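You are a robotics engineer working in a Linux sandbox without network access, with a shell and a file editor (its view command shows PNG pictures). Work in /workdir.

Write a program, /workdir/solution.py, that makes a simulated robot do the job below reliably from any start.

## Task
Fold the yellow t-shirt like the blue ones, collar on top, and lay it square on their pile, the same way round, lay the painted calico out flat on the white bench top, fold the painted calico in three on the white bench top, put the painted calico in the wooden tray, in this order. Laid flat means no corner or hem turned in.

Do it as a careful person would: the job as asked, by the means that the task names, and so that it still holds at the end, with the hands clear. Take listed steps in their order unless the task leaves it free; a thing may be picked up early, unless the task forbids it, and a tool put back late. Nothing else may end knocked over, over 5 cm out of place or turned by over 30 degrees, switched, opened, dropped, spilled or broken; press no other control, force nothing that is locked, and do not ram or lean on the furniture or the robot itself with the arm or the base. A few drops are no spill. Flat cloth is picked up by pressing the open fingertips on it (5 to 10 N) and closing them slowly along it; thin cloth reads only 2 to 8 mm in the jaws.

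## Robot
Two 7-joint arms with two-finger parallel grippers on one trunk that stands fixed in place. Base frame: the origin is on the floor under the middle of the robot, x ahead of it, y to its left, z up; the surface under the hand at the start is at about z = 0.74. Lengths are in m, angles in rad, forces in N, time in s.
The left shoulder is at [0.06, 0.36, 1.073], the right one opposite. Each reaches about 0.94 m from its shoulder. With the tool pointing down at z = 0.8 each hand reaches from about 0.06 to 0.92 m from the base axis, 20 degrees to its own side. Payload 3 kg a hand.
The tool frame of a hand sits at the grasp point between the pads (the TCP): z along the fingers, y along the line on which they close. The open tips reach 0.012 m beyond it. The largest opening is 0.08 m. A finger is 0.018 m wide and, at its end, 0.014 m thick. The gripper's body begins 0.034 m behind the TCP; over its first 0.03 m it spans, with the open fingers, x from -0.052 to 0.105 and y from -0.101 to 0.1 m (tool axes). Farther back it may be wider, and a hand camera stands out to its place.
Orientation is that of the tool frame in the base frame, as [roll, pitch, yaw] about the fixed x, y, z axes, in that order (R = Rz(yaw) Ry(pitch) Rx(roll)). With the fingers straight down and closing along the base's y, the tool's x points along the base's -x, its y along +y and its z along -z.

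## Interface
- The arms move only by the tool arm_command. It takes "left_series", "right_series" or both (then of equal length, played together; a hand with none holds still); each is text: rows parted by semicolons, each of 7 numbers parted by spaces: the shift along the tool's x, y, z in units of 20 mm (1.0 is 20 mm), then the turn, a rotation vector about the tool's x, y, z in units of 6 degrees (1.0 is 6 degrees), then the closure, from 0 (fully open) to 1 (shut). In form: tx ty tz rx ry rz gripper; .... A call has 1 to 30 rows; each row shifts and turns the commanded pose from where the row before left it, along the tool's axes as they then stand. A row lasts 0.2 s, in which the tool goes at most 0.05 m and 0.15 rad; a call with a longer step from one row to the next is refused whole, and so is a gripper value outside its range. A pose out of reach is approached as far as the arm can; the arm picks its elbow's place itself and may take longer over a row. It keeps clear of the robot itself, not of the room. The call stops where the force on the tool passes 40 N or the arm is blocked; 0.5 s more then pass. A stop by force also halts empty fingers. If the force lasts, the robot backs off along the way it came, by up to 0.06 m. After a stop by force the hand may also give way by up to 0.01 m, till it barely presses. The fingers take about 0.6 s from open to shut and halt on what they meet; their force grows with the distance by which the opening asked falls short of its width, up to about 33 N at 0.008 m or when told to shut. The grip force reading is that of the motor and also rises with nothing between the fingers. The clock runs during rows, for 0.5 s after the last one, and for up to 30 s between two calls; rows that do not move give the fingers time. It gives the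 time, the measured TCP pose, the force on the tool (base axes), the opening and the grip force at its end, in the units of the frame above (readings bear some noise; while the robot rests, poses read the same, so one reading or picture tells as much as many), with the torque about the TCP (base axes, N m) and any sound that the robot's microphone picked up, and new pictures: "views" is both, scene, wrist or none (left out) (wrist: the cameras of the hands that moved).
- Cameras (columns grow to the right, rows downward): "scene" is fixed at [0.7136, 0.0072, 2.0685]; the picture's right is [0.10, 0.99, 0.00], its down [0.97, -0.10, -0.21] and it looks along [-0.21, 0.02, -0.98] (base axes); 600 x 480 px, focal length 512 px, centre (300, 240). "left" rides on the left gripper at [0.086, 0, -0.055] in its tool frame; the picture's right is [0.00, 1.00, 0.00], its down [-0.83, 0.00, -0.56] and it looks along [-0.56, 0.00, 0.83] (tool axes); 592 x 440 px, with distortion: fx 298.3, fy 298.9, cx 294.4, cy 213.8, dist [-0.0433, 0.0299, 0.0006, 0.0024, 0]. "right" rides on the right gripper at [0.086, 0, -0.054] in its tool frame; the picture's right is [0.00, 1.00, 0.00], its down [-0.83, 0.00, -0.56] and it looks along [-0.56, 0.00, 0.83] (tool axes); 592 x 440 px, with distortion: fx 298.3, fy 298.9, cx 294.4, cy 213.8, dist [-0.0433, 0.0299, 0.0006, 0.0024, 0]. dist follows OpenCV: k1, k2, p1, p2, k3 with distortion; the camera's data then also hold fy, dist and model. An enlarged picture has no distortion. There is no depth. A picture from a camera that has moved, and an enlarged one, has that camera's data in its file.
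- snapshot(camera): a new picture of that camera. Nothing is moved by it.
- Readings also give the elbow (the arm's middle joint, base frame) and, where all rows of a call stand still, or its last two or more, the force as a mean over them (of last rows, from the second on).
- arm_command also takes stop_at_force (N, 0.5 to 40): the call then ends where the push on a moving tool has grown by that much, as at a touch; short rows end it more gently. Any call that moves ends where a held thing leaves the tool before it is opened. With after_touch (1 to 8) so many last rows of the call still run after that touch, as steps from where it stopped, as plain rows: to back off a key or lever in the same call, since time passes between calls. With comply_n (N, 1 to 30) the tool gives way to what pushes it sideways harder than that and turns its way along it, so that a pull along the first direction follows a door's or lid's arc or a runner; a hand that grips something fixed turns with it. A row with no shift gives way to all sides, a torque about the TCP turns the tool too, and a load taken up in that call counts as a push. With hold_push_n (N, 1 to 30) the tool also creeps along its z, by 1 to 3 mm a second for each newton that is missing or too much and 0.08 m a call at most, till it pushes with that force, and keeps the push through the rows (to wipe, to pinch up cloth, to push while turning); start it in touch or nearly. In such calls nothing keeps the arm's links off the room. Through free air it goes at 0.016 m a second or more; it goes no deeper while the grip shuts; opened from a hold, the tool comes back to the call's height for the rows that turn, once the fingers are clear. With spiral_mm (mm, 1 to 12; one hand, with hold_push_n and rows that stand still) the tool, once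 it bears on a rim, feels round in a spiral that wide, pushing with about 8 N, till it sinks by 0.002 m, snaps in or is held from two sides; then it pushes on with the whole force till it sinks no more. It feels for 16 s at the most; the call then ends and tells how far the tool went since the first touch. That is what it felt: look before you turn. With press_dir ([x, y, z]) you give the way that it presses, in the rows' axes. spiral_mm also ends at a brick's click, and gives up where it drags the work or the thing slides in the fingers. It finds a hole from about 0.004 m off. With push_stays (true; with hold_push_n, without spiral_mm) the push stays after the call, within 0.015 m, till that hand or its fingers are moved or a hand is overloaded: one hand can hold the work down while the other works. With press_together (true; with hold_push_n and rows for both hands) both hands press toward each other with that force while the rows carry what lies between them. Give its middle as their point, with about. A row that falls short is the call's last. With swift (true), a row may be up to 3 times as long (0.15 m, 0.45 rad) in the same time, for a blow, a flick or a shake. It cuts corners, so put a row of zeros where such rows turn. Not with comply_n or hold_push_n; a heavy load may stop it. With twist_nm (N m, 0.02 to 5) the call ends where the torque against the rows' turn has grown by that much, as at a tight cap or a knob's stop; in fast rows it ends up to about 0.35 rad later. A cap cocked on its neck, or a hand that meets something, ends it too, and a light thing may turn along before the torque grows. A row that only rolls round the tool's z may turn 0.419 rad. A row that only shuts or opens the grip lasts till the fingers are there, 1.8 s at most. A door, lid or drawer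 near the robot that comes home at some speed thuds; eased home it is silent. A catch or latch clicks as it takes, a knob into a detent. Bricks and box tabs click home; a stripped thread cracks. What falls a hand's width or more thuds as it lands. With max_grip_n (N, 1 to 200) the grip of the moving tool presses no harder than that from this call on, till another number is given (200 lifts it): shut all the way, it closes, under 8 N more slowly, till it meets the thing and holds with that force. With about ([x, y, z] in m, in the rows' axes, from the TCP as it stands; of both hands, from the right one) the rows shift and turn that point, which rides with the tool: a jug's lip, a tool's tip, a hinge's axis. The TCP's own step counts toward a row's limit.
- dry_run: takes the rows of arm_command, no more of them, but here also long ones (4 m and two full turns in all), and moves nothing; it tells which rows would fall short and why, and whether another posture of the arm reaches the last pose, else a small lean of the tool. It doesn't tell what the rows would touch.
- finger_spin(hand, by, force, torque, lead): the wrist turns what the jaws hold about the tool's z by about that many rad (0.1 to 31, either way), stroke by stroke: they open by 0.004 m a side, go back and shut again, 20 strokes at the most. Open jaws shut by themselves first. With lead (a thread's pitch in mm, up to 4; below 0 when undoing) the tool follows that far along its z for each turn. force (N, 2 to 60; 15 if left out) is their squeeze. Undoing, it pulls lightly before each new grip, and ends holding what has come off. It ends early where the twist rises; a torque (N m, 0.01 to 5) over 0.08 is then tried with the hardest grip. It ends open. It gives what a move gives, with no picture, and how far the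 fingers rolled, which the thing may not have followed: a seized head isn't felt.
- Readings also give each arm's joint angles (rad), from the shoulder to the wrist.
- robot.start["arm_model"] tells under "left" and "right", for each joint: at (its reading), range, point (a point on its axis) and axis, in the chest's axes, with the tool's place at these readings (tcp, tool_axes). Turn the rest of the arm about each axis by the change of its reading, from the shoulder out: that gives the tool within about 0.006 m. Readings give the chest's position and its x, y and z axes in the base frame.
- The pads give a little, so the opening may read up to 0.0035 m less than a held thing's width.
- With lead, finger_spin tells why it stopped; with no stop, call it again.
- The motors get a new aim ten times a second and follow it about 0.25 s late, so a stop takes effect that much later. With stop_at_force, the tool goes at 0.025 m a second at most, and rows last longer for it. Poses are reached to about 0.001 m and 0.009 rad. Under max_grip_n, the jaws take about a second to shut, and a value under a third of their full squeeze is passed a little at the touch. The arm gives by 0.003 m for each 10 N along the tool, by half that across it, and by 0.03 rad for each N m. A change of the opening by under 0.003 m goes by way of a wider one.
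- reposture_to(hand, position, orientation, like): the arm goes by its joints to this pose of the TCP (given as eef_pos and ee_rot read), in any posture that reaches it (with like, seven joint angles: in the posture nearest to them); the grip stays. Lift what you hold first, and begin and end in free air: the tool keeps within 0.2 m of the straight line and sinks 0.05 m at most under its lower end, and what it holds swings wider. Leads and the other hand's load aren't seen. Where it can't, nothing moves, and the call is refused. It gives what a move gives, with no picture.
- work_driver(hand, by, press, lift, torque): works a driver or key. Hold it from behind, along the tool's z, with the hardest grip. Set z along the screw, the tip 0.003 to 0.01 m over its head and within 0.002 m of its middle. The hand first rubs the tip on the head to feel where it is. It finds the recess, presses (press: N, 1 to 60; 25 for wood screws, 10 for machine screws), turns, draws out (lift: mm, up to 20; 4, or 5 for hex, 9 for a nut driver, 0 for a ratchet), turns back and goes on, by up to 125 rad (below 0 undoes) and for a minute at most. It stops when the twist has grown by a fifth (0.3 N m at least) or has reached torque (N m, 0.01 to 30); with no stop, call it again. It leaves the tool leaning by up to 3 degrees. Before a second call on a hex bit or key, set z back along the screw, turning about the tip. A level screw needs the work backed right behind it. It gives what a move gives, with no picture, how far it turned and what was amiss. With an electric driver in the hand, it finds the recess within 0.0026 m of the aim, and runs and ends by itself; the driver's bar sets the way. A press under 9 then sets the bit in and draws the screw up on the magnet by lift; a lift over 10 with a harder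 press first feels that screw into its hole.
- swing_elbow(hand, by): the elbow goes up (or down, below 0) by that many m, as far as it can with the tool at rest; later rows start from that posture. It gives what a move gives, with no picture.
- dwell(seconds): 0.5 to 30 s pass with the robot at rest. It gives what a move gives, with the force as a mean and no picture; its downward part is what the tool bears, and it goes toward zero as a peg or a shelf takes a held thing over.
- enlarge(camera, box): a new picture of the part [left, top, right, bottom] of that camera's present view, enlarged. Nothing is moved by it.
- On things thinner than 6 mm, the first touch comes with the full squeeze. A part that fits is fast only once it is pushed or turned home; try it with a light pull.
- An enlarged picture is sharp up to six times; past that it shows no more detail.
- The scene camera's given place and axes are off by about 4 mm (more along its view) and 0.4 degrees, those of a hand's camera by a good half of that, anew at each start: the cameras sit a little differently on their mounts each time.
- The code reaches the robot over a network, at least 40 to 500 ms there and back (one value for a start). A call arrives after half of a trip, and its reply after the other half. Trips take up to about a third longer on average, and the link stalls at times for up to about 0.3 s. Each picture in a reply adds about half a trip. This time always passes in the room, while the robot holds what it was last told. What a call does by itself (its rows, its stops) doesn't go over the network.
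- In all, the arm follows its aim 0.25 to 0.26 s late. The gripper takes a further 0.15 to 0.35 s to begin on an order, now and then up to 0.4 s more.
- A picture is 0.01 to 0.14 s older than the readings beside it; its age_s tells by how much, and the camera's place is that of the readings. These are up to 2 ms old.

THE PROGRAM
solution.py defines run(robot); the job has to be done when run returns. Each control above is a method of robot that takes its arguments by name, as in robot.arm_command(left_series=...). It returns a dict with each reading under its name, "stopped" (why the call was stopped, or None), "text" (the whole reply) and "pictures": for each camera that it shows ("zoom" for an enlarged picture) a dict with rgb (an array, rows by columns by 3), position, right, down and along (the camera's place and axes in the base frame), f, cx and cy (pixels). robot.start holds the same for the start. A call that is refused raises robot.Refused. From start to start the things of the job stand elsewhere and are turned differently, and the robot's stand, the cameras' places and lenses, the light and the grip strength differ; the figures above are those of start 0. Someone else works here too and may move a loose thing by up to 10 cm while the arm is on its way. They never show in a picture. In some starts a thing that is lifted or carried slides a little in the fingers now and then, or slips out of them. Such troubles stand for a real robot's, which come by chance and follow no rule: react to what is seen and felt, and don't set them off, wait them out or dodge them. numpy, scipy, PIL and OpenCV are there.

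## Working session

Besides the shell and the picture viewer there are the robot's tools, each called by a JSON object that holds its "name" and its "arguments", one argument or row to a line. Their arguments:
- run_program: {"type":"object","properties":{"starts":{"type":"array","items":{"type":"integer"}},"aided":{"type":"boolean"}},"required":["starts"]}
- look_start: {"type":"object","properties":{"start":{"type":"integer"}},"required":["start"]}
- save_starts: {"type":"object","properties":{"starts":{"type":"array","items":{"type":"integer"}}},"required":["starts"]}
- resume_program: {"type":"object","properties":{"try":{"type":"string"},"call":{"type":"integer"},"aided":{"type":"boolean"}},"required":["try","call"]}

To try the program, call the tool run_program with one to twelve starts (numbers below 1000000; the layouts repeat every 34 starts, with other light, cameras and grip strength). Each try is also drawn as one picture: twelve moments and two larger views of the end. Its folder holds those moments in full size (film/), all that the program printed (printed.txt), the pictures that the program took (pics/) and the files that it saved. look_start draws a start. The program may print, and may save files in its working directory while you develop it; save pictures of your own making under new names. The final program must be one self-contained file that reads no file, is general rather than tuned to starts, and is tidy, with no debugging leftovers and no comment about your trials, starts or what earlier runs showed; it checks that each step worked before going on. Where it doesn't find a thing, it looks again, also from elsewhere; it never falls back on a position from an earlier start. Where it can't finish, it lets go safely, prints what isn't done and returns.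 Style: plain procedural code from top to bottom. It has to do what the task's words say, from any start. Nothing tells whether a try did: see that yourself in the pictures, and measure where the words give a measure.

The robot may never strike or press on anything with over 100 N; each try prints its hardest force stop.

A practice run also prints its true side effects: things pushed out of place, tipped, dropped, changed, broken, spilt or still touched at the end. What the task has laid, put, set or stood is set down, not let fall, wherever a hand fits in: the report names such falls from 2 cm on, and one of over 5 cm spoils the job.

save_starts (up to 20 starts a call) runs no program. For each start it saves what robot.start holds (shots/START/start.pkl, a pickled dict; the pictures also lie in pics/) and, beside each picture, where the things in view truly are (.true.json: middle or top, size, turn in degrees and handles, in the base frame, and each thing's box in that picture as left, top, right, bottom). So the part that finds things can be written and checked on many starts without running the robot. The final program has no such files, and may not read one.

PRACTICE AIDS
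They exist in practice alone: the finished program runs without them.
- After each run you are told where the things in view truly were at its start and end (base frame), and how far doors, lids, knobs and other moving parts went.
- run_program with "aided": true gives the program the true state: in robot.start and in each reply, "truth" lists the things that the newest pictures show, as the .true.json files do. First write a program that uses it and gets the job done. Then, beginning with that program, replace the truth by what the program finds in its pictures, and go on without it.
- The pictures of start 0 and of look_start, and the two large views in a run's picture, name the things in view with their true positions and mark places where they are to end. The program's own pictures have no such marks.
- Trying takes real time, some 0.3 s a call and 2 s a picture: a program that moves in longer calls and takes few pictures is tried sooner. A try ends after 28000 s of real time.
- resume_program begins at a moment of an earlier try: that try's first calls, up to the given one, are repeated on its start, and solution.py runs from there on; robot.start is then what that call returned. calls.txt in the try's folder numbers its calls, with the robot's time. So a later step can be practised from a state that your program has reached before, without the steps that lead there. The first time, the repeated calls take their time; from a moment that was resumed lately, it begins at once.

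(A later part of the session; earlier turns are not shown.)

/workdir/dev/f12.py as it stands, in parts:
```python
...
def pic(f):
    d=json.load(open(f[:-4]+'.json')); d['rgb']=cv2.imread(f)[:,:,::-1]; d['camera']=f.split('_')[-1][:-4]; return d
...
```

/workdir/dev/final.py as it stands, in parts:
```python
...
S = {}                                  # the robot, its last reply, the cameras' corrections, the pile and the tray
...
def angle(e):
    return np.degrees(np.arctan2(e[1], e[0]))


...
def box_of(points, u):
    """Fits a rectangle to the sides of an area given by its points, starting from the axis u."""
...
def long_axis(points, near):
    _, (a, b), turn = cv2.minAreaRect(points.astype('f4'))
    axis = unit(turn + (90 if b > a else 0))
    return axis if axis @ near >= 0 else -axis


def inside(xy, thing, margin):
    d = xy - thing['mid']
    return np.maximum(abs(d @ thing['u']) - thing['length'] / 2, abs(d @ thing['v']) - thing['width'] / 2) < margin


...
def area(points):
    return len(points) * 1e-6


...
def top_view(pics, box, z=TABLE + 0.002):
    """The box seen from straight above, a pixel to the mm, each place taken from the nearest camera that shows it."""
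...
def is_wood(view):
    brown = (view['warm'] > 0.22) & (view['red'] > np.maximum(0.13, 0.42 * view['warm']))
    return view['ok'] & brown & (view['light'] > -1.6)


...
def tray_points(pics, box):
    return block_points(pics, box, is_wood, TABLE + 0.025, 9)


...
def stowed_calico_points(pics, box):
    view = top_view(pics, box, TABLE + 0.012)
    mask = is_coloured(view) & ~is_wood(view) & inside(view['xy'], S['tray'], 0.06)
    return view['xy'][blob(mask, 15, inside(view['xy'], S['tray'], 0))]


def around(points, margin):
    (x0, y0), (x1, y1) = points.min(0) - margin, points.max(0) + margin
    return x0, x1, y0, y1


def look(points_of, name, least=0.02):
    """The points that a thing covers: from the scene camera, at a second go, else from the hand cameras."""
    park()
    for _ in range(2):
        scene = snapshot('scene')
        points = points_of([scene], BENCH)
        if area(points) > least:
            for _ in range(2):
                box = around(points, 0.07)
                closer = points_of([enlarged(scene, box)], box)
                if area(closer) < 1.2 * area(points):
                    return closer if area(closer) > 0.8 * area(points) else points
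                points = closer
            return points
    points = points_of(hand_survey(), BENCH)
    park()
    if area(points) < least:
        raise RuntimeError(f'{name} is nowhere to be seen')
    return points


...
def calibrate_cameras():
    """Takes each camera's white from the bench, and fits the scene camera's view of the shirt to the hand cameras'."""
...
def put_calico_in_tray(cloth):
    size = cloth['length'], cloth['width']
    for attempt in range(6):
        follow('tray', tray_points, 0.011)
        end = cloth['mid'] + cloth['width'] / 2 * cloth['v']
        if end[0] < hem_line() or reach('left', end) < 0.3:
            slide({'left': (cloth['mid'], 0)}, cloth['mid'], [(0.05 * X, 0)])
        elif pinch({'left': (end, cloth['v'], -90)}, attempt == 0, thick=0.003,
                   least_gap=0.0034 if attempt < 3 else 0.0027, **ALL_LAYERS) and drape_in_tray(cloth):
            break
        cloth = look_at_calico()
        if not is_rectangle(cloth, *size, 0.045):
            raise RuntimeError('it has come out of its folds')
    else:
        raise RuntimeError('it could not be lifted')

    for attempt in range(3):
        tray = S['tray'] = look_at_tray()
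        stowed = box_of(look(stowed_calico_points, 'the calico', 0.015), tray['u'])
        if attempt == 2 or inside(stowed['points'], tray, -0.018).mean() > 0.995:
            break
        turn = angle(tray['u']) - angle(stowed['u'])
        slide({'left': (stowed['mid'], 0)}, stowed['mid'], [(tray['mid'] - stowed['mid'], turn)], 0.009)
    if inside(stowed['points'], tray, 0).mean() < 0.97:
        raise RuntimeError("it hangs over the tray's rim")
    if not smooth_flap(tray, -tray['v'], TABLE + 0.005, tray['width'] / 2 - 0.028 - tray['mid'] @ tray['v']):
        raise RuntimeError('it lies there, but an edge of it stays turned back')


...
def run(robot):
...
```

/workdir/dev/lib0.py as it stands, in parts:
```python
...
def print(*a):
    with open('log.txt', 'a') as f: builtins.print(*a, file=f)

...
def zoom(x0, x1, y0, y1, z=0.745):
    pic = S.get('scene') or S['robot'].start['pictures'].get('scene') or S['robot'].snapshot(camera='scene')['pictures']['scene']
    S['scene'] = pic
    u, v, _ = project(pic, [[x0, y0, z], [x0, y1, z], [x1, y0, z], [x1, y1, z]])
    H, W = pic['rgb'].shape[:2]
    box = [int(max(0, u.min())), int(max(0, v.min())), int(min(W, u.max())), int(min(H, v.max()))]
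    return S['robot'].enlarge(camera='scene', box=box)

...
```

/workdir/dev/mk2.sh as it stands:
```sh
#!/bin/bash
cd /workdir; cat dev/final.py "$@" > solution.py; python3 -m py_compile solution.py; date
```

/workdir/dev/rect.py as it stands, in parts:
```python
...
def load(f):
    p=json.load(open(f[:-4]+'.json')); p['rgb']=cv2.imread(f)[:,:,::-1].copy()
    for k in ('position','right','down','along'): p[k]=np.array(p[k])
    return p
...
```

View /workdir/runs/047_start7020/film.png

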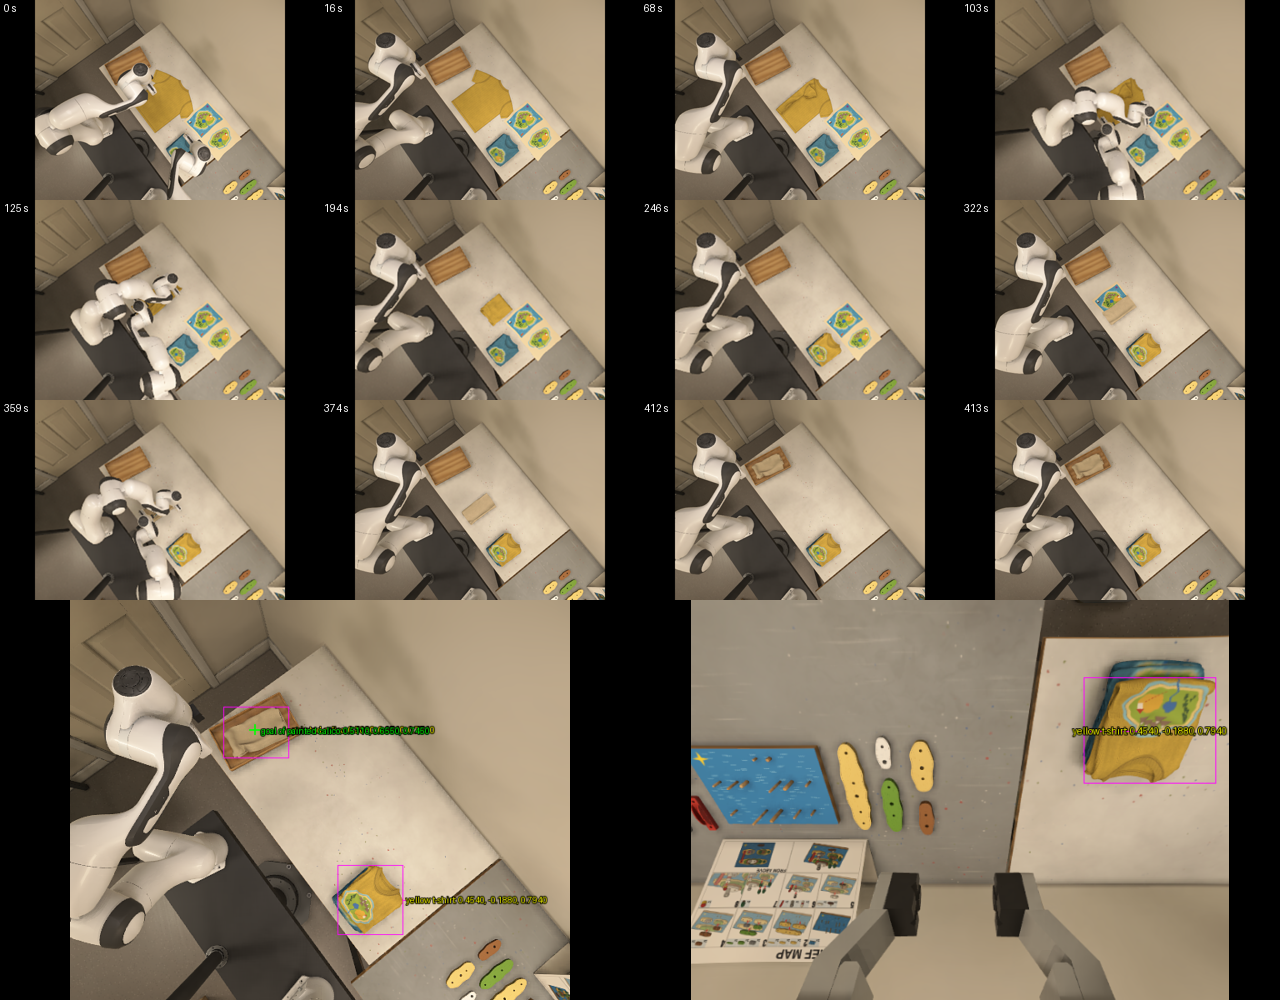

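View /workdir/runs/047_start7010/film.png

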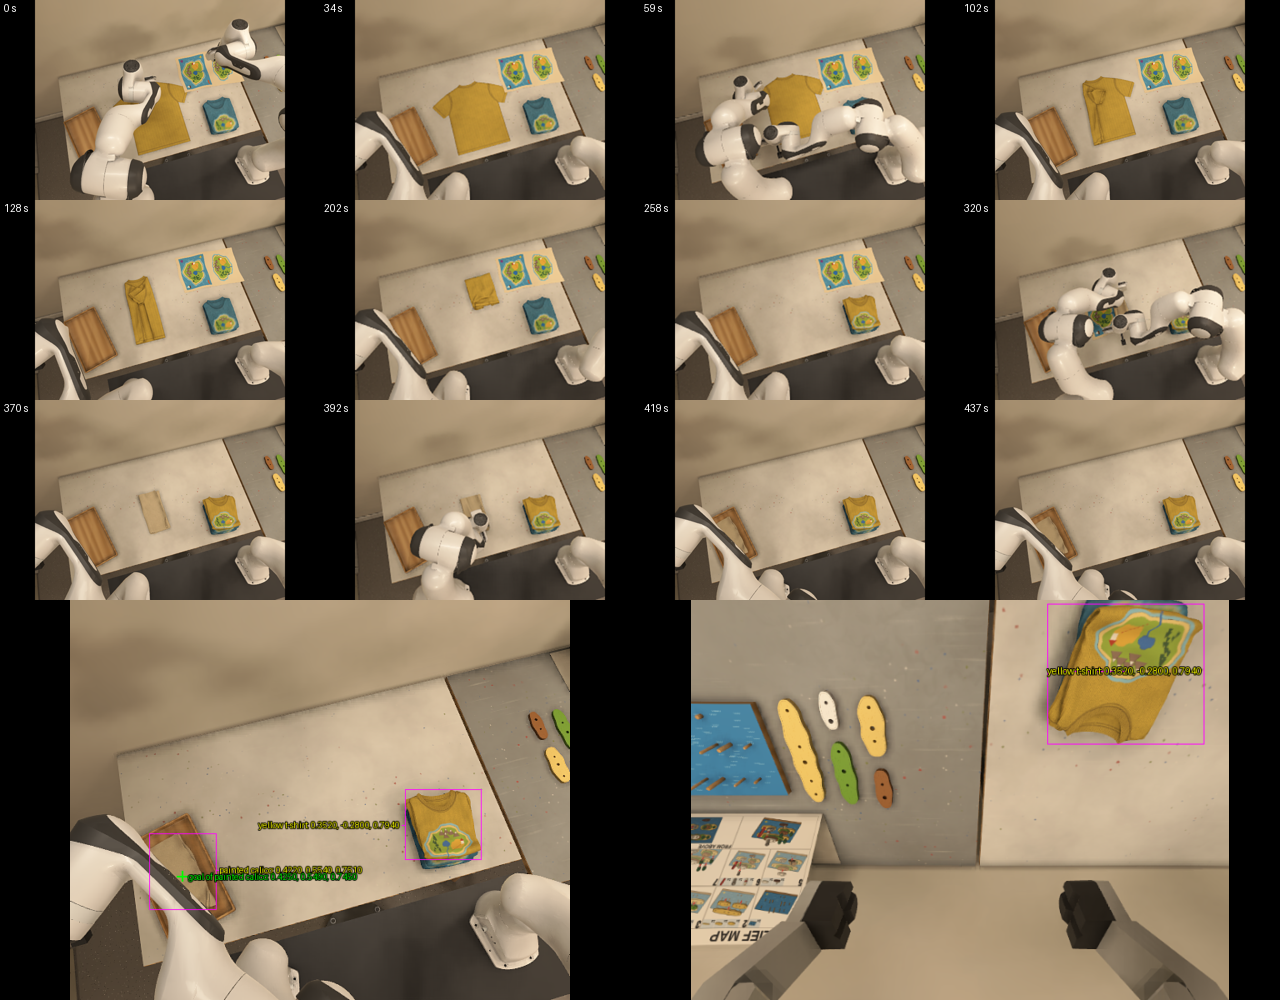

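```bash
cd /workdir && cat dev/rc.py; cat dev/f12.py | head -30; for s in 7020 7034 7010; do echo $s; ls runs/047_start$s/pics/*zoom.png | xargs -n1 basename | tr '\n' ' '; echo; done
```

```text
# rectified crops centred on what each zoom picture shows: rc.py out cols halfx halfy z res files
import sys,numpy as np,cv2
sys.path.insert(0,'/workdir/dev')
from rect import load,rect
out,cols,hx,hy,z,res=sys.argv[1],int(sys.argv[2]),*map(float,sys.argv[3:7]); ims=[]
for f in sys.argv[7:]:
    p=load(f); H,W=p['rgb'].shape[:2]
    d=p['along']+p['right']*(W/2-p['cx'])/p['f']+p['down']*(H/2-p['cy'])/p['f']; c=p['position']+d*(0.74-p['position'][2])/d[2]
    im=rect(p,c[0]-hx,c[0]+hx,c[1]-hy,c[1]+hy,z,res)[:int(2*hx/res)-1,:int(2*hy/res)-1].copy()
    cv2.putText(im,f.split('/')[1][4:]+' '+f.split('/')[-1][:3],(30,25),0,0.5,(255,0,0)); ims.append(im)
while len(ims)%cols: ims.append(ims[0]*0)
cv2.imwrite(out,np.vstack([np.hstack(ims[i:i+cols]) for i in range(0,len(ims),cols)])[:,:,::-1])
import sys,json,cv2,re,glob,numpy as np
sys.path.insert(0,'/workdir/dev'); import final as F
def pic(f):
    d=json.load(open(f[:-4]+'.json')); d['rgb']=cv2.imread(f)[:,:,::-1]; d['camera']=f.split('_')[-1][:-4]; return d
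def tcp(p):
    r,d,a=(np.array(p[k]) for k in ('right','down','along')); x=-.83*d-.56*a; z=-.56*d+.83*a
    return np.array(p['position'])-.086*x+.055*z, r, z
if __name__=='__main__':
  np.set_printoptions(precision=2,suppress=True,linewidth=220)
  for f in sys.argv[1:]:
    L=open(f.split('/pics')[0]+'/log.txt').readline(); W=eval(L[L.index('{'):]); F.S.update(white={k:np.array(v) for k,v in W.items()},warp=np.eye(2,3))
    p=pic(f); t,r,z=tcp(p); n=r[:2]/np.linalg.norm(r[:2]); n=n if n[0]>0 else -n
    e=t[:2]+n*.0075
    out,side=np.arange(-0.042,0.036,0.001),np.arange(-0.009,0.0095,0.001)
    v=F.sample(p,e+out[:,None,None]*n+side[None,:,None]*F.perp(n),.746)
    print(f,t,F.edge_shift(p,e,n,.746))
    for k in ('warm','red','light'): print(k,np.median(v[k],axis=1)[34::2])
7020
008_zoom.png 010_zoom.png 016_zoom.png 018_zoom.png 027_zoom.png 043_zoom.png 052_zoom.png 067_zoom.png 069_zoom.png 071_zoom.png 080_zoom.png 093_zoom.png 103_zoom.png 105_zoom.png 125_zoom.png 130_zoom.png 137_zoom.png 145_zoom.png 156_zoom.png 163_zoom.png 176_zoom.png 178_zoom.png 180_zoom.png 195_zoom.png 197_zoom.png 199_zoom.png 
7034
009_zoom.png 011_zoom.png 017_zoom.png 019_zoom.png 034_zoom.png 044_zoom.png 058_zoom.png 060_zoom.png 062_zoom.png 074_zoom.png 087_zoom.png 098_zoom.png 100_zoom.png 121_zoom.png 126_zoom.png 133_zoom.png 141_zoom.png 152_zoom.png 165_zoom.png 167_zoom.png 169_zoom.png 184_zoom.png 186_zoom.png 188_zoom.png 
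7010
009_zoom.png 011_zoom.png 031_zoom.png 040_zoom.png 056_zoom.png 065_zoom.png 078_zoom.png 080_zoom.png 082_zoom.png 092_zoom.png 104_zoom.png 114_zoom.png 116_zoom.png 136_zoom.png 141_zoom.png 148_zoom.png 155_zoom.png 166_zoom.png 179_zoom.png 181_zoom.png 183_zoom.png 210_zoom.png 212_zoom.png 
```

```bash
cd /workdir && cat > dev/stages.py <<'E'
# stages.py run : the calico just before its first fold -> /tmp/c.png ; folded, before lifting -> /tmp/d.png
import sys,glob,json,subprocess,numpy as np
sys.path.insert(0,'/workdir/dev')
import cv2
from rect import load
flat,fold=[],[]
for d in sorted(glob.glob(f'runs/{sys.argv[1]}_start*')):
    zs=sorted(glob.glob(d+'/pics/*zoom.png')); info=[]
    for f in zs:
        p=load(f); H,W=p['rgb'].shape[:2]
        def hit(u,v):
            r=p['along']+p['right']*(u-p['cx'])/p['f']+p['down']*(v-p['cy'])/p['f']; return (p['position']+r*(0.74-p['position'][2])/r[2])[:2]
        c=hit(W/2,H/2); info.append((f,c))
    hands=sorted(glob.glob(d+'/pics/*_left.png'))
    low=[f for f in hands if json.load(open(f[:-4]+'.json'))['position'][2]<0.92]
    num=lambda f:int(f.split('/')[-1][:3])
    rights=[f for f in sorted(glob.glob(d+'/pics/*_right.png'))[1:] if abs(json.load(open(f[:-4]+'.json'))['position'][2]-1.158)<0.012]
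    laid=num(rights[-1])
    rlow=[f for f in sorted(glob.glob(d+'/pics/*_right.png')) if num(f)>laid and json.load(open(f[:-4]+'.json'))['position'][2]<0.92]
    first=num(rlow[-2]); second=num(rlow[-1])
    flat.append([f for f in zs if num(f)<first][-1])
    fold.append([f for f in zs if num(f)>second][0])
    print(d,laid,[num(f) for f in rlow],flat[-1][-12:],fold[-1][-12:])
subprocess.run(['python3','dev/rc.py','/tmp/c.png','3','0.17','0.25','0.742','0.0011']+flat)
subprocess.run(['python3','dev/rc.py','/tmp/d.png','6','0.18','0.11','0.745','0.0009']+fold)
E
python3 dev/stages.py 047
```

```text
runs/047_start7006 117 [158, 169] 155_zoom.png 177_zoom.png
runs/047_start7010 138 [158, 170] 155_zoom.png 179_zoom.png
runs/047_start7012 122 [143, 155] 140_zoom.png 164_zoom.png
runs/047_start7014 121 [142, 155] 139_zoom.png 165_zoom.png
runs/047_start7016 128 [148, 160] 145_zoom.png 169_zoom.png
runs/047_start7020 127 [148, 167] 145_zoom.png 176_zoom.png
runs/047_start7022 128 [149, 161] 146_zoom.png 170_zoom.png
runs/047_start7027 126 [147, 159] 144_zoom.png 168_zoom.png
runs/047_start7029 119 [160, 172] 157_zoom.png 181_zoom.png
runs/047_start7030 129 [150, 162] 147_zoom.png 171_zoom.png
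runs/047_start7034 123 [144, 156] 141_zoom.png 165_zoom.png
runs/047_start7035 119 [139, 151] 136_zoom.png 160_zoom.png
```

View /tmp/c.png

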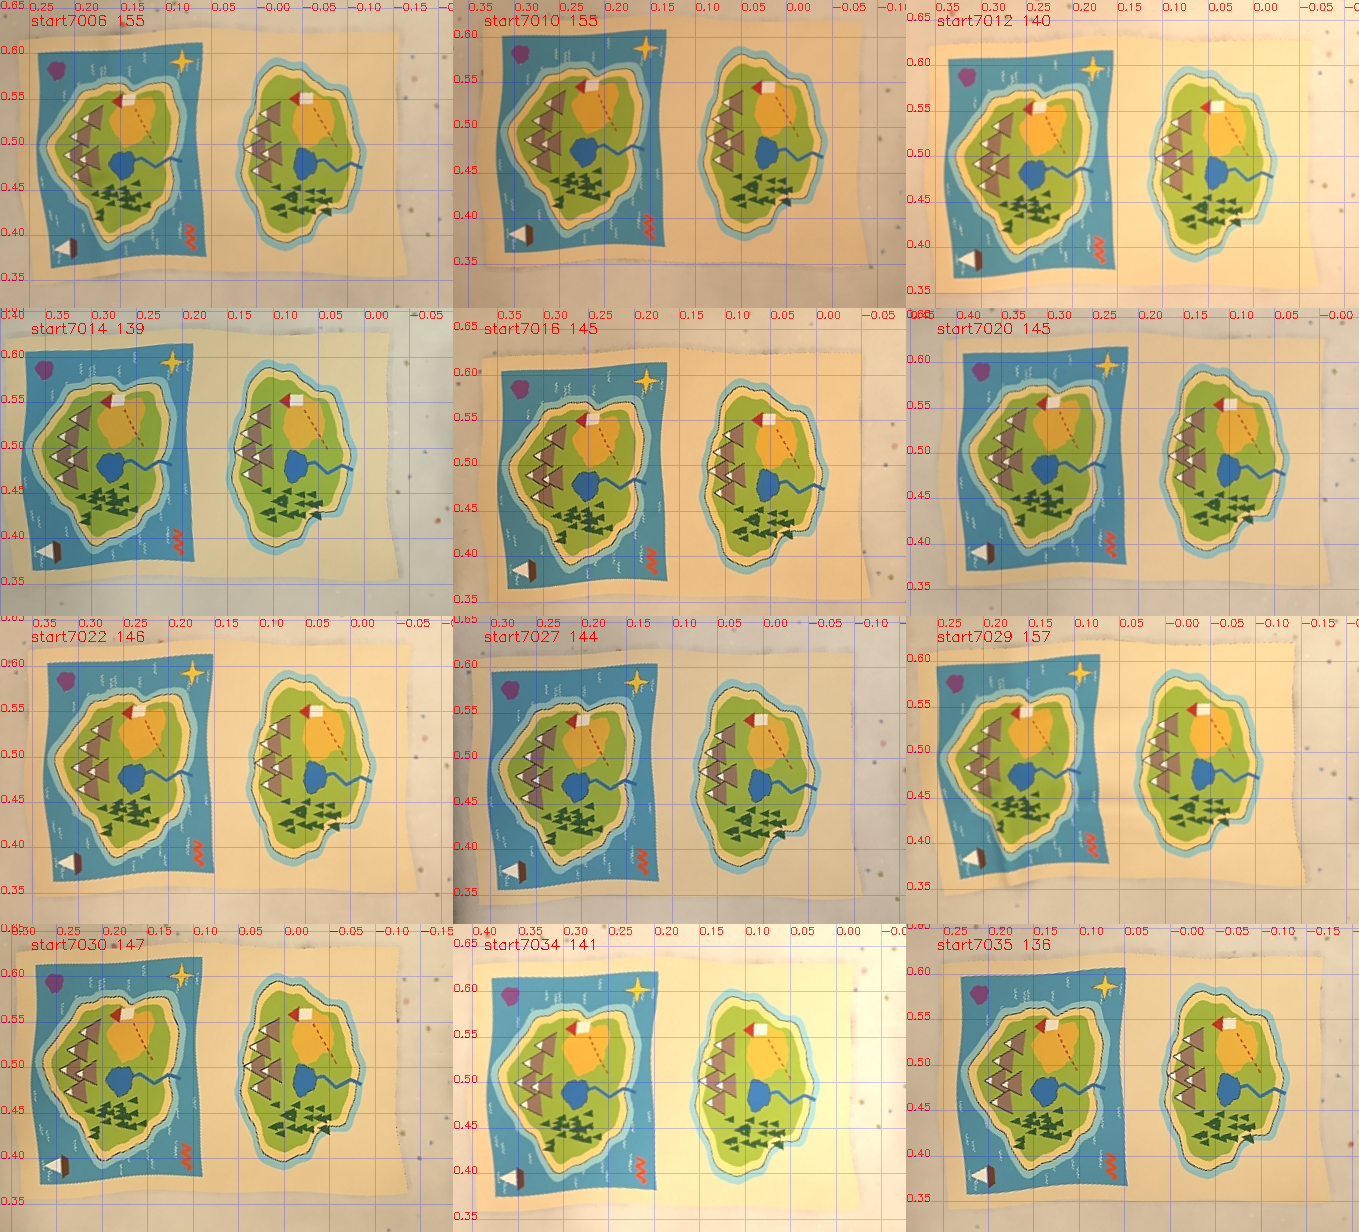

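View /tmp/d.png

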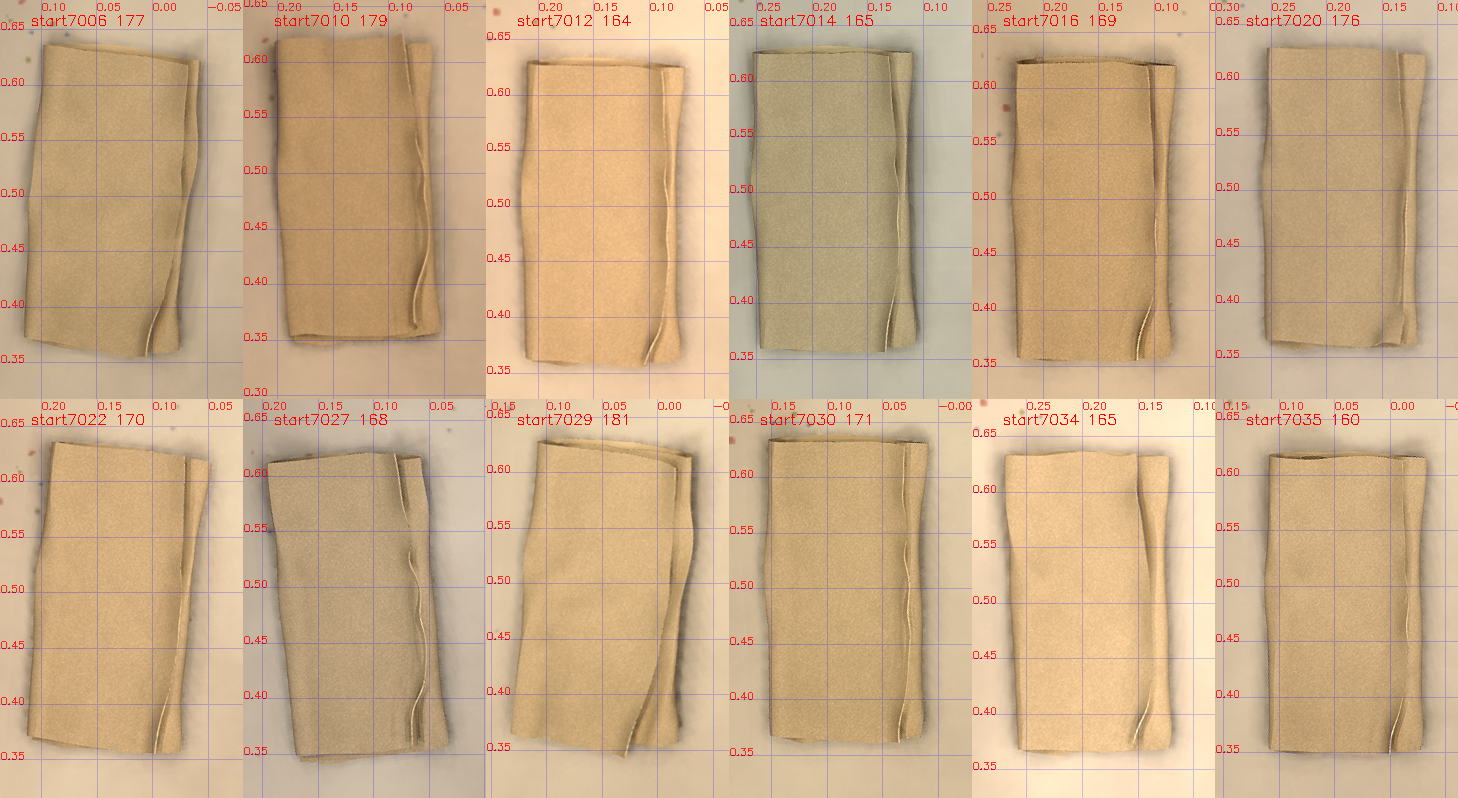

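```bash
cd /workdir && tail -32 runs/047_start7010/calls.txt | tr '\n' ';'; echo; ls runs/047_start7010/pics/*.png | xargs -n1 basename | tail -32 | tr '\n' ' '; echo; ls runs/047_start7010/pics/*.png | xargs -n1 basename | head -34 | tr '\n' ' '; cat runs/047_start7010/pics/211_scene.json
```

```text
149 370.0 s enlarge;150 370.3 s snapshot;151 370.5 s enlarge;152 370.7 s snapshot;153 371.1 s enlarge;154 371.4 s snapshot;155 376.2 s arm_command;156 376.3 s snapshot;157 379.0 s arm_command;158 391.8 s arm_command;159 392.0 s snapshot;160 395.7 s arm_command;161 402.4 s arm_command;162 407.0 s arm_command;163 414.2 s arm_command;164 419.0 s arm_command;165 419.2 s snapshot;166 419.6 s snapshot;167 423.5 s arm_command;168 423.6 s snapshot;169 423.8 s snapshot;170 426.3 s arm_command;171 426.5 s snapshot;172 426.7 s snapshot;173 429.1 s arm_command;174 429.2 s snapshot;175 429.4 s snapshot;176 435.4 s arm_command;177 435.6 s snapshot;178 435.9 s enlarge;179 436.2 s snapshot;180 436.4 s enlarge;
141_zoom.png 147_scene.png 148_zoom.png 154_scene.png 155_zoom.png 157_left.png 158_right.png 165_scene.png 166_zoom.png 169_left.png 170_right.png 178_scene.png 179_zoom.png 180_scene.png 181_zoom.png 182_scene.png 183_zoom.png 184_scene.png 186_left.png 190_scene.png 197_scene.png 198_scene.png 200_left.png 201_right.png 203_left.png 204_right.png 206_left.png 207_right.png 209_scene.png 210_zoom.png 211_scene.png 212_zoom.png 
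000_left.png 000_right.png 000_scene.png 002_left.png 003_right.png 008_scene.png 009_zoom.png 010_scene.png 011_zoom.png 013_right.png 016_scene.png 017_scene.png 019_left.png 020_right.png 023_left.png 024_right.png 026_left.png 027_right.png 030_scene.png 031_zoom.png 039_scene.png 040_zoom.png 044_right.png 045_left.png 055_scene.png 056_zoom.png 064_scene.png 065_zoom.png 068_right.png 069_left.png 077_scene.png 078_zoom.png 079_scene.png 080_zoom.png {"position": [0.1495, 0.1807, 2.0155], "right": [-0.264, -0.9645, 0.0], "down": [-0.9168, 0.251, -0.3108], "along": [0.2997, -0.0821, -0.9505], "f": 487.4, "cx": 300.0, "cy": 240.0, "age_s": 0.116}xargs: basename: terminated by signal 13
```

```bash
cd /workdir && cat > /tmp/occ.py <<'E'
import sys,glob,json,numpy as np
sys.path.insert(0,'/workdir/dev')
import final as F
from f12 import pic
np.set_printoptions(precision=3,suppress=True)
def calibrate(d):
    fs=sorted(glob.glob(d+'/pics/*.png'))
    q={c:[f for f in fs if f.endswith(c+'.png') and not f.split('/')[-1].startswith('000')] for c in ('left','right','scene','zoom')}
    F.S.update(warp=np.eye(2,3),white={c:np.array([0.09,0.16]) for c in ('left','right','scene')})
    F.move=lambda *a,**k:True; F.park=lambda:None
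    F.snapshot=lambda c:dict(pic(q[c][0]),camera=c)
    F.enlarged=lambda s,b:dict(pic(q['zoom'][0]),camera='scene')
    F.calibrate_cameras()
    return q
if __name__=='__main__':
  for d in sorted(glob.glob('runs/04[467]_start*')):
    q=calibrate(d)
    sc=dict(pic(q['scene'][-1]),camera='scene')
    pts=F.tray_points([sc],F.BENCH)
    n=sum(json.load(open(f[:-4]+'.json'))['position'][2]>1.19 for f in q['left'][1:])
    F.S['tray']=F.box_of(pts,F.long_axis(pts,F.X))
    st=F.stowed_calico_points([sc],F.BENCH)
    print(d,int(d.split('start')[1])%34,'tray area %.4f'%F.area(pts),'calico %.4f'%F.area(st),'survey pics',n)
E
python3 /tmp/occ.py
```

```text
runs/044_start2040 0 tray area 0.0703 calico 0.0336 survey pics 0
runs/044_start2071 31 tray area 0.0717 calico 0.0337 survey pics 0
runs/044_start5138 4 tray area 0.0702 calico 0.0342 survey pics 0
runs/044_start5159 25 tray area 0.0715 calico 0.0374 survey pics 0
runs/044_start5183 15 tray area 0.0722 calico 0.0349 survey pics 0
runs/044_start6003 19 tray area 0.0718 calico 0.0355 survey pics 0
runs/044_start6004 20 tray area 0.0721 calico 0.0357 survey pics 0
runs/044_start6006 22 tray area 0.0709 calico 0.0341 survey pics 0
runs/044_start6011 27 tray area 0.0722 calico 0.0363 survey pics 0
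runs/044_start6012 28 tray area 0.0721 calico 0.0367 survey pics 0
runs/044_start6016 32 tray area 0.0720 calico 0.0337 survey pics 0
runs/044_start6031 13 tray area 0.0731 calico 0.0346 survey pics 0
runs/046_start7005 1 tray area 0.0723 calico 0.0367 survey pics 0
runs/046_start7007 3 tray area 0.0729 calico 0.0340 survey pics 0
runs/046_start7009 5 tray area 0.0722 calico 0.0369 survey pics 0
runs/046_start7011 7 tray area 0.0717 calico 0.0362 survey pics 0
runs/046_start7013 9 tray area 0.0721 calico 0.0344 survey pics 0
runs/046_start7015 11 tray area 0.0731 calico 0.0363 survey pics 0
runs/046_start7018 14 tray area 0.0728 calico 0.0367 survey pics 0
runs/046_start7021 17 tray area 0.0714 calico 0.0351 survey pics 0
runs/046_start7025 21 tray area 0.0721 calico 0.0357 survey pics 0
runs/046_start7028 24 tray area 0.0733 calico 0.0346 survey pics 0
runs/046_start7033 29 tray area 0.0706 calico 0.0345 survey pics 0
runs/046_start7037 33 tray area 0.0721 calico 0.0345 survey pics 0
runs/047_start7006 2 tray area 0.0724 calico 0.0377 survey pics 0
runs/047_start7010 6 tray area 0.0383 calico 0.0185 survey pics 6
runs/047_start7012 8 tray area 0.0714 calico 0.0354 survey pics 0
runs/047_start7014 10 tray area 0.0735 calico 0.0358 survey pics 0
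runs/047_start7016 12 tray area 0.0721 calico 0.0353 survey pics 0
runs/047_start7020 16 tray area 0.0712 calico 0.0359 survey pics 0
runs/047_start7022 18 tray area 0.0718 calico 0.0367 survey pics 0
runs/047_start7027 23 tray area 0.0718 calico 0.0355 survey pics 0
runs/047_start7029 25 tray area 0.0698 calico 0.0354 survey pics 0
runs/047_start7030 26 tray area 0.0731 calico 0.0339 survey pics 0
runs/047_start7034 30 tray area 0.0717 calico 0.0361 survey pics 0
runs/047_start7035 31 tray area 0.0721 calico 0.0359 survey pics 0
```

```bash
cd /workdir && cat > /tmp/occ2.py <<'E'
import sys,glob,numpy as np,cv2
sys.path.insert(0,'/tmp'); sys.path.insert(0,'/workdir/dev')
from occ import *
d='runs/047_start7010'; q=calibrate(d)
ps=[pic(f'{d}/pics/{n}.png') for n in ('200_left','201_right','203_left','204_right','206_left','207_right')]
pts=F.tray_points(ps,F.BENCH); T=F.S['tray']=F.box_of(pts,F.long_axis(pts,F.X))
print('tray',T['mid'],F.angle(T['u']),T['length'],T['width'],F.area(pts))
for name,pp in (('survey',ps),('scene',[dict(pic(d+'/pics/210_zoom.png'),camera='scene')])):
    st=F.stowed_calico_points(pp,F.BENCH); b=F.box_of(st,T['u'])
    print(name,b['mid'],F.angle(b['u']),b['length'],b['width'],F.area(st),F.inside(st,T,-0.018).mean())
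st=F.stowed_calico_points(ps,F.BENCH)
box=F.around(pts,0.06); v=F.top_view(ps,box,F.TABLE+0.012)
m=np.zeros(v['ok'].shape,'u1'); ij=np.round((st-[box[0],box[2]])*1000).astype(int); m[ij[:,0],ij[:,1]]=255
im=np.hstack([np.clip(v['warm']*300+50,0,255),np.clip(v['red']*500+50,0,255),F.is_wood(v)*255,m]).astype('u1')
top=np.hstack([p['rgb'][:,:,::-1] for p in ps[0::2]])
im=cv2.cvtColor(im,cv2.COLOR_GRAY2BGR); im=cv2.resize(im,(top.shape[1],int(im.shape[0]*top.shape[1]/im.shape[1])))
cv2.imwrite('/tmp/e.png',np.vstack([top,im]))
E
python3 /tmp/occ2.py
```

```text
tray [0.427 0.55 ] 14.562913764563376 0.3500461307091579 0.20960849087296618 0.07327299999999999
survey [0.423 0.556] 16.97091093101692 0.26429114341135845 0.13546186513518604 0.035505999999999996 0.9998873429842844
scene [0.436 0.526] 25.587234091191245 0.2551538765936716 0.07558335526567642 0.018684 1.0
```

View /tmp/e.png

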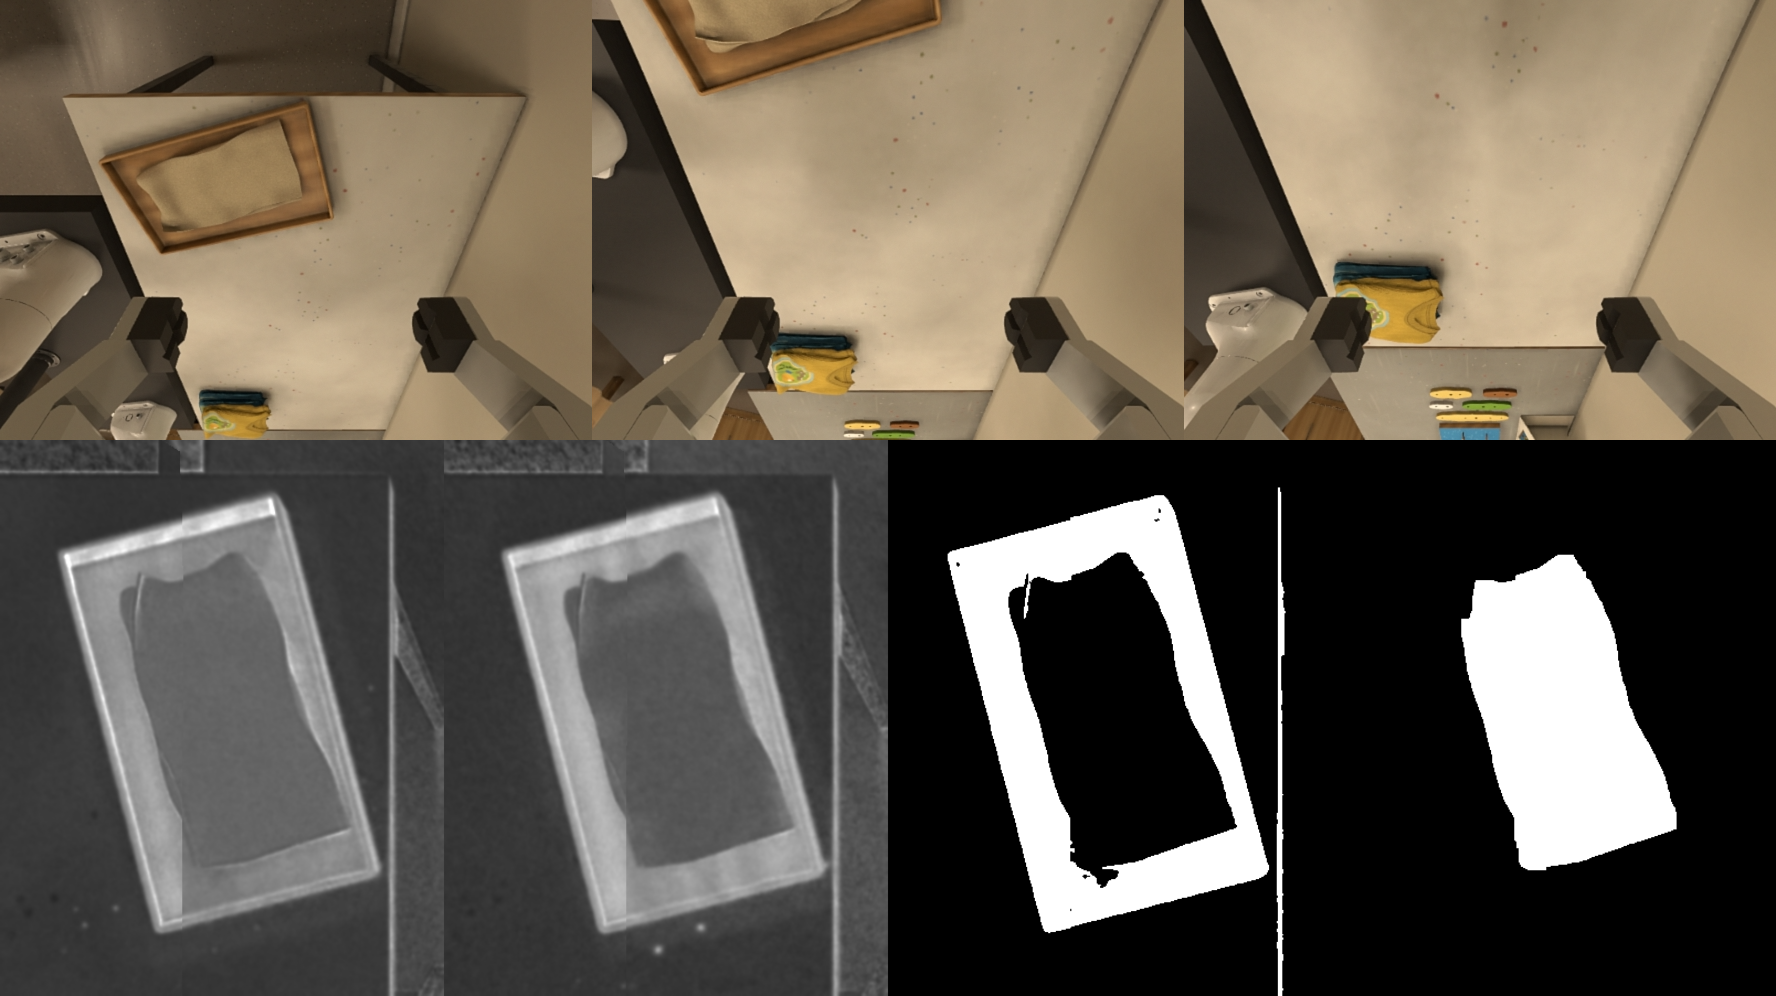

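```bash
cd /workdir && cp dev/final.py dev/final_047.py && python3 - <<'E'
p='/workdir/dev/final.py'; s=open(p).read()
a="look(stowed_calico_points, 'the calico', 0.015)"; assert s.count(a)==1
s=s.replace(a,"look(stowed_calico_points, 'the calico', 0.027)")
a="raise RuntimeError(f'{name} is nowhere to be seen')"; assert s.count(a)==1
s=s.replace(a,"raise RuntimeError(f'too little of {name} is to be seen')")
open(p,'w').write(s)
E
bash dev/mk2.sh; diff dev/final_047.py solution.py
```

```text
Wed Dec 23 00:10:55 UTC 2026
440c440
<         raise RuntimeError(f'{name} is nowhere to be seen')
---
>         raise RuntimeError(f'too little of {name} is to be seen')
1023c1023
<         stowed = box_of(look(stowed_calico_points, 'the calico', 0.015), tray['u'])
---
>         stowed = box_of(look(stowed_calico_points, 'the calico', 0.027), tray['u'])
```

{"name": "run_program", "arguments": {
  "starts": [7044,7078,7054,7068,7039,7040,7063,7038,7042,7051,7057,7070]
}}

```text
start 7044: the program ran to its end; ended at 405 s after 161 calls; force stops 0; side effects: none; picture: runs/048_start7044/film.png
truly, at the start (base frame, m): yellow t-shirt middle [0.478, 0.12, 0.742]; painted calico middle [0.686, -0.32, 0.741]; white bench top top [0.547, 0.1, 0.74], turned -90.0 degrees; calico tray top [0.425, 0.549, 0.745], turned -165.0 degrees; folded blue t-shirt middle [0.353, -0.278, 0.771], turned -92.0 degrees; folded blue t-shirt middle [0.352, -0.277, 0.75], turned -95.0 degrees
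truly, at the end (base frame, m): yellow t-shirt middle [0.336, -0.281, 0.793]; painted calico middle [0.406, 0.548, 0.75]; white bench top top [0.547, 0.1, 0.74], turned -90.0 degrees; calico tray top [0.425, 0.549, 0.745], turned -165.0 degrees
Done.

start 7078: the program ran to its end; ended at 436 s after 190 calls; force stops 0; side effects: none; picture: runs/048_start7078/film.png
truly, at the start (base frame, m): yellow t-shirt middle [0.478, 0.12, 0.742]; painted calico middle [0.686, -0.32, 0.741]; white bench top top [0.547, 0.1, 0.74], turned -90.0 degrees; calico tray top [0.425, 0.549, 0.745], turned -165.0 degrees; folded blue t-shirt middle [0.353, -0.278, 0.771], turned -92.0 degrees; folded blue t-shirt middle [0.352, -0.277, 0.75], turned -95.0 degrees; wooden tray middle [0.425, 0.549, 0.752], turned -165.0 degrees
truly, at the end (base frame, m): yellow t-shirt middle [0.337, -0.272, 0.795]; painted calico middle [0.42, 0.543, 0.752]; white bench top top [0.547, 0.1, 0.74], turned -90.0 degrees
Done.

start 7054: the program ran to its end; ended at 424 s after 169 calls; force stops 1, the hardest at 40 N; side effects: none; picture: runs/048_start7054/film.png
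truly, at the start (base frame, m): yellow t-shirt middle [0.578, 0.22, 0.742]; painted calico middle [0.744, -0.213, 0.741]; white bench top top [0.647, 0.2, 0.74], turned -90.0 degrees; calico tray top [0.511, 0.655, 0.745], turned 172.0 degrees; folded blue t-shirt middle [0.451, -0.187, 0.771], turned -88.0 degrees; folded blue t-shirt middle [0.45, -0.183, 0.75], turned -90.0 degrees
truly, at the end (base frame, m): yellow t-shirt middle [0.445, -0.18, 0.793]; painted calico middle [0.505, 0.659, 0.75]; white bench top top [0.647, 0.2, 0.74], turned -90.0 degrees; calico tray top [0.511, 0.655, 0.745], turned 171.0 degrees
Done.

start 7068: the program ran to its end; ended at 413 s after 164 calls; force stops 0; side effects: none; picture: runs/048_start7068/film.png
truly, at the start (base frame, m): yellow t-shirt middle [0.621, 0.186, 0.742]; painted calico middle [0.773, -0.247, 0.741]; white bench top top [0.647, 0.15, 0.74], turned -90.0 degrees; calico tray top [0.517, 0.575, 0.745], turned 0.0 degrees; folded blue t-shirt middle [0.455, -0.213, 0.771], turned -89.0 degrees; folded blue t-shirt middle [0.453, -0.21, 0.75], turned -91.0 degrees; wooden tray middle [0.517, 0.575, 0.752], turned 0.0 degrees
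truly, at the end (base frame, m): yellow t-shirt middle [0.451, -0.208, 0.793]; painted calico middle [0.514, 0.567, 0.751]; white bench top top [0.647, 0.15, 0.74], turned -90.0 degrees; calico tray top [0.517, 0.575, 0.745], turned 0.0 degrees
Done.

start 7039: the program ran to its end; ended at 502 s after 172 calls; force stops 0; side effects: none; picture: runs/048_start7039/film.png
truly, at the start (base frame, m): yellow t-shirt middle [0.587, 0.088, 0.742]; painted calico middle [0.722, -0.366, 0.751]; white bench top top [0.647, 0.05, 0.74], turned -90.0 degrees; calico tray top [0.517, 0.475, 0.745], turned 0.0 degrees; folded blue t-shirt middle [0.453, -0.261, 0.771], turned -87.0 degrees; folded blue t-shirt middle [0.453, -0.257, 0.75], turned -90.0 degrees; wooden tray middle [0.517, 0.475, 0.752], turned 0.0 degrees
truly, at the end (base frame, m): yellow t-shirt middle [0.433, -0.254, 0.796]; painted calico middle [0.513, 0.475, 0.75]; white bench top top [0.647, 0.05, 0.74], turned -90.0 degrees; calico tray top [0.517, 0.475, 0.745], turned 0.0 degrees
Done.

start 7040: the program ran to its end; ended at 416 s after 169 calls; force stops 0; side effects: none; picture: runs/048_start7040/film.png
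truly, at the start (base frame, m): yellow t-shirt middle [0.528, 0.02, 0.742]; painted calico middle [0.672, -0.416, 0.751]; white bench top top [0.597, 0.0, 0.74], turned -90.0 degrees; calico tray top [0.732, 0.457, 0.745], turned 2.0 degrees; folded blue t-shirt middle [0.397, -0.367, 0.771], turned -89.0 degrees; folded blue t-shirt middle [0.395, -0.364, 0.75], turned -92.0 degrees
truly, at the end (base frame, m): yellow t-shirt middle [0.392, -0.366, 0.796]; painted calico middle [0.734, 0.456, 0.75]; white bench top top [0.597, 0.0, 0.74], turned -90.0 degrees; calico tray top [0.732, 0.457, 0.745], turned 2.0 degrees
Done.

start 7063: the program ran to its end; ended at 449 s after 179 calls; force stops 0; side effects: none; picture: runs/048_start7063/film.png
truly, at the start (base frame, m): yellow t-shirt middle [0.561, 0.028, 0.742]; painted calico middle [0.722, -0.416, 0.751]; white bench top top [0.647, 0.0, 0.74], turned -90.0 degrees; calico tray top [0.517, 0.425, 0.745], turned 0.0 degrees; folded blue t-shirt middle [0.449, -0.338, 0.771], turned -90.0 degrees; folded blue t-shirt middle [0.447, -0.335, 0.75], turned -93.0 degrees; wooden tray middle [0.517, 0.425, 0.752], turned 0.0 degrees
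truly, at the end (base frame, m): yellow t-shirt middle [0.444, -0.34, 0.796]; painted calico middle [0.516, 0.422, 0.75]; white bench top top [0.647, 0.0, 0.74], turned -90.0 degrees; calico tray top [0.517, 0.425, 0.745], turned 0.0 degrees
Done.

start 7038: the program ran to its end; ended at 385 s after 159 calls; force stops 0; side effects: none; picture: runs/048_start7038/film.png
truly, at the start (base frame, m): yellow t-shirt middle [0.478, 0.02, 0.742]; painted calico middle [0.676, -0.444, 0.741]; white bench top top [0.547, 0.0, 0.74], turned -90.0 degrees; calico tray top [0.384, 0.477, 0.745], turned -3.0 degrees; folded blue t-shirt middle [0.354, -0.372, 0.771], turned -93.0 degrees; folded blue t-shirt middle [0.353, -0.371, 0.75], turned -95.0 degrees
truly, at the end (base frame, m): yellow t-shirt middle [0.346, -0.371, 0.794]; painted calico middle [0.373, 0.481, 0.751]; white bench top top [0.547, 0.0, 0.74], turned -90.0 degrees; calico tray top [0.384, 0.477, 0.745], turned -3.0 degrees
Done.

start 7042: the program ran to its end; ended at 389 s after 169 calls; force stops 0; side effects: none; picture: runs/048_start7042/film.png
truly, at the start (base frame, m): yellow t-shirt middle [0.512, 0.134, 0.742]; painted calico middle [0.712, -0.326, 0.741]; white bench top top [0.597, 0.1, 0.74], turned -90.0 degrees; calico tray top [0.467, 0.525, 0.745], turned 0.0 degrees; folded blue t-shirt middle [0.404, -0.272, 0.771], turned -86.0 degrees; folded blue t-shirt middle [0.404, -0.267, 0.75], turned -89.0 degrees; wooden tray middle [0.467, 0.525, 0.752], turned 0.0 degrees
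truly, at the end (base frame, m): yellow t-shirt middle [0.397, -0.274, 0.795]; painted calico middle [0.467, 0.522, 0.75]; white bench top top [0.597, 0.1, 0.74], turned -90.0 degrees; calico tray top [0.467, 0.525, 0.745], turned 0.0 degrees
Done.

start 7051: the program ran to its end; ended at 405 s after 159 calls; force stops 0; side effects: none; picture: runs/048_start7051/film.png
truly, at the start (base frame, m): yellow t-shirt middle [0.478, 0.02, 0.742]; painted calico middle [0.652, -0.435, 0.741]; white bench top top [0.547, 0.0, 0.74], turned -90.0 degrees; folded blue t-shirt middle [0.35, -0.357, 0.771], turned -89.0 degrees
truly, at the end (base frame, m): yellow t-shirt middle [0.343, -0.364, 0.795]; painted calico middle [0.44, 0.482, 0.75]; white bench top top [0.547, 0.0, 0.74], turned -90.0 degrees; calico tray top [0.446, 0.476, 0.745], turned -178.0 degrees
Done.

start 7057: the program ran to its end; ended at 404 s after 161 calls; force stops 0; side effects: none; picture: runs/048_start7057/film.png
truly, at the start (base frame, m): yellow t-shirt middle [0.528, 0.07, 0.742]; painted calico middle [0.724, -0.364, 0.741]; white bench top top [0.597, 0.05, 0.74], turned -90.0 degrees; calico tray top [0.494, 0.529, 0.745], turned 2.0 degrees; folded blue t-shirt middle [0.402, -0.321, 0.771], turned -89.0 degrees; folded blue t-shirt middle [0.4, -0.317, 0.75], turned -91.0 degrees
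truly, at the end (base frame, m): yellow t-shirt middle [0.389, -0.325, 0.795]; painted calico middle [0.492, 0.521, 0.752]; white bench top top [0.597, 0.05, 0.74], turned -90.0 degrees; calico tray top [0.494, 0.529, 0.745], turned 2.0 degrees
Done.

start 7070: the program ran to its end; ended at 398 s after 156 calls; force stops 0; side effects: none; picture: runs/048_start7070/film.png
truly, at the start (base frame, m): yellow t-shirt middle [0.562, 0.145, 0.742]; painted calico middle [0.753, -0.316, 0.741]; white bench top top [0.647, 0.1, 0.74], turned -90.0 degrees; folded blue t-shirt middle [0.459, -0.234, 0.771], turned -91.0 degrees; folded blue t-shirt middle [0.457, -0.233, 0.75], turned -94.0 degrees
truly, at the end (base frame, m): yellow t-shirt middle [0.454, -0.23, 0.795]; painted calico middle [0.522, 0.527, 0.75]; white bench top top [0.647, 0.1, 0.74], turned -90.0 degrees; calico tray top [0.517, 0.525, 0.745], turned 0.0 degrees
Done.
```

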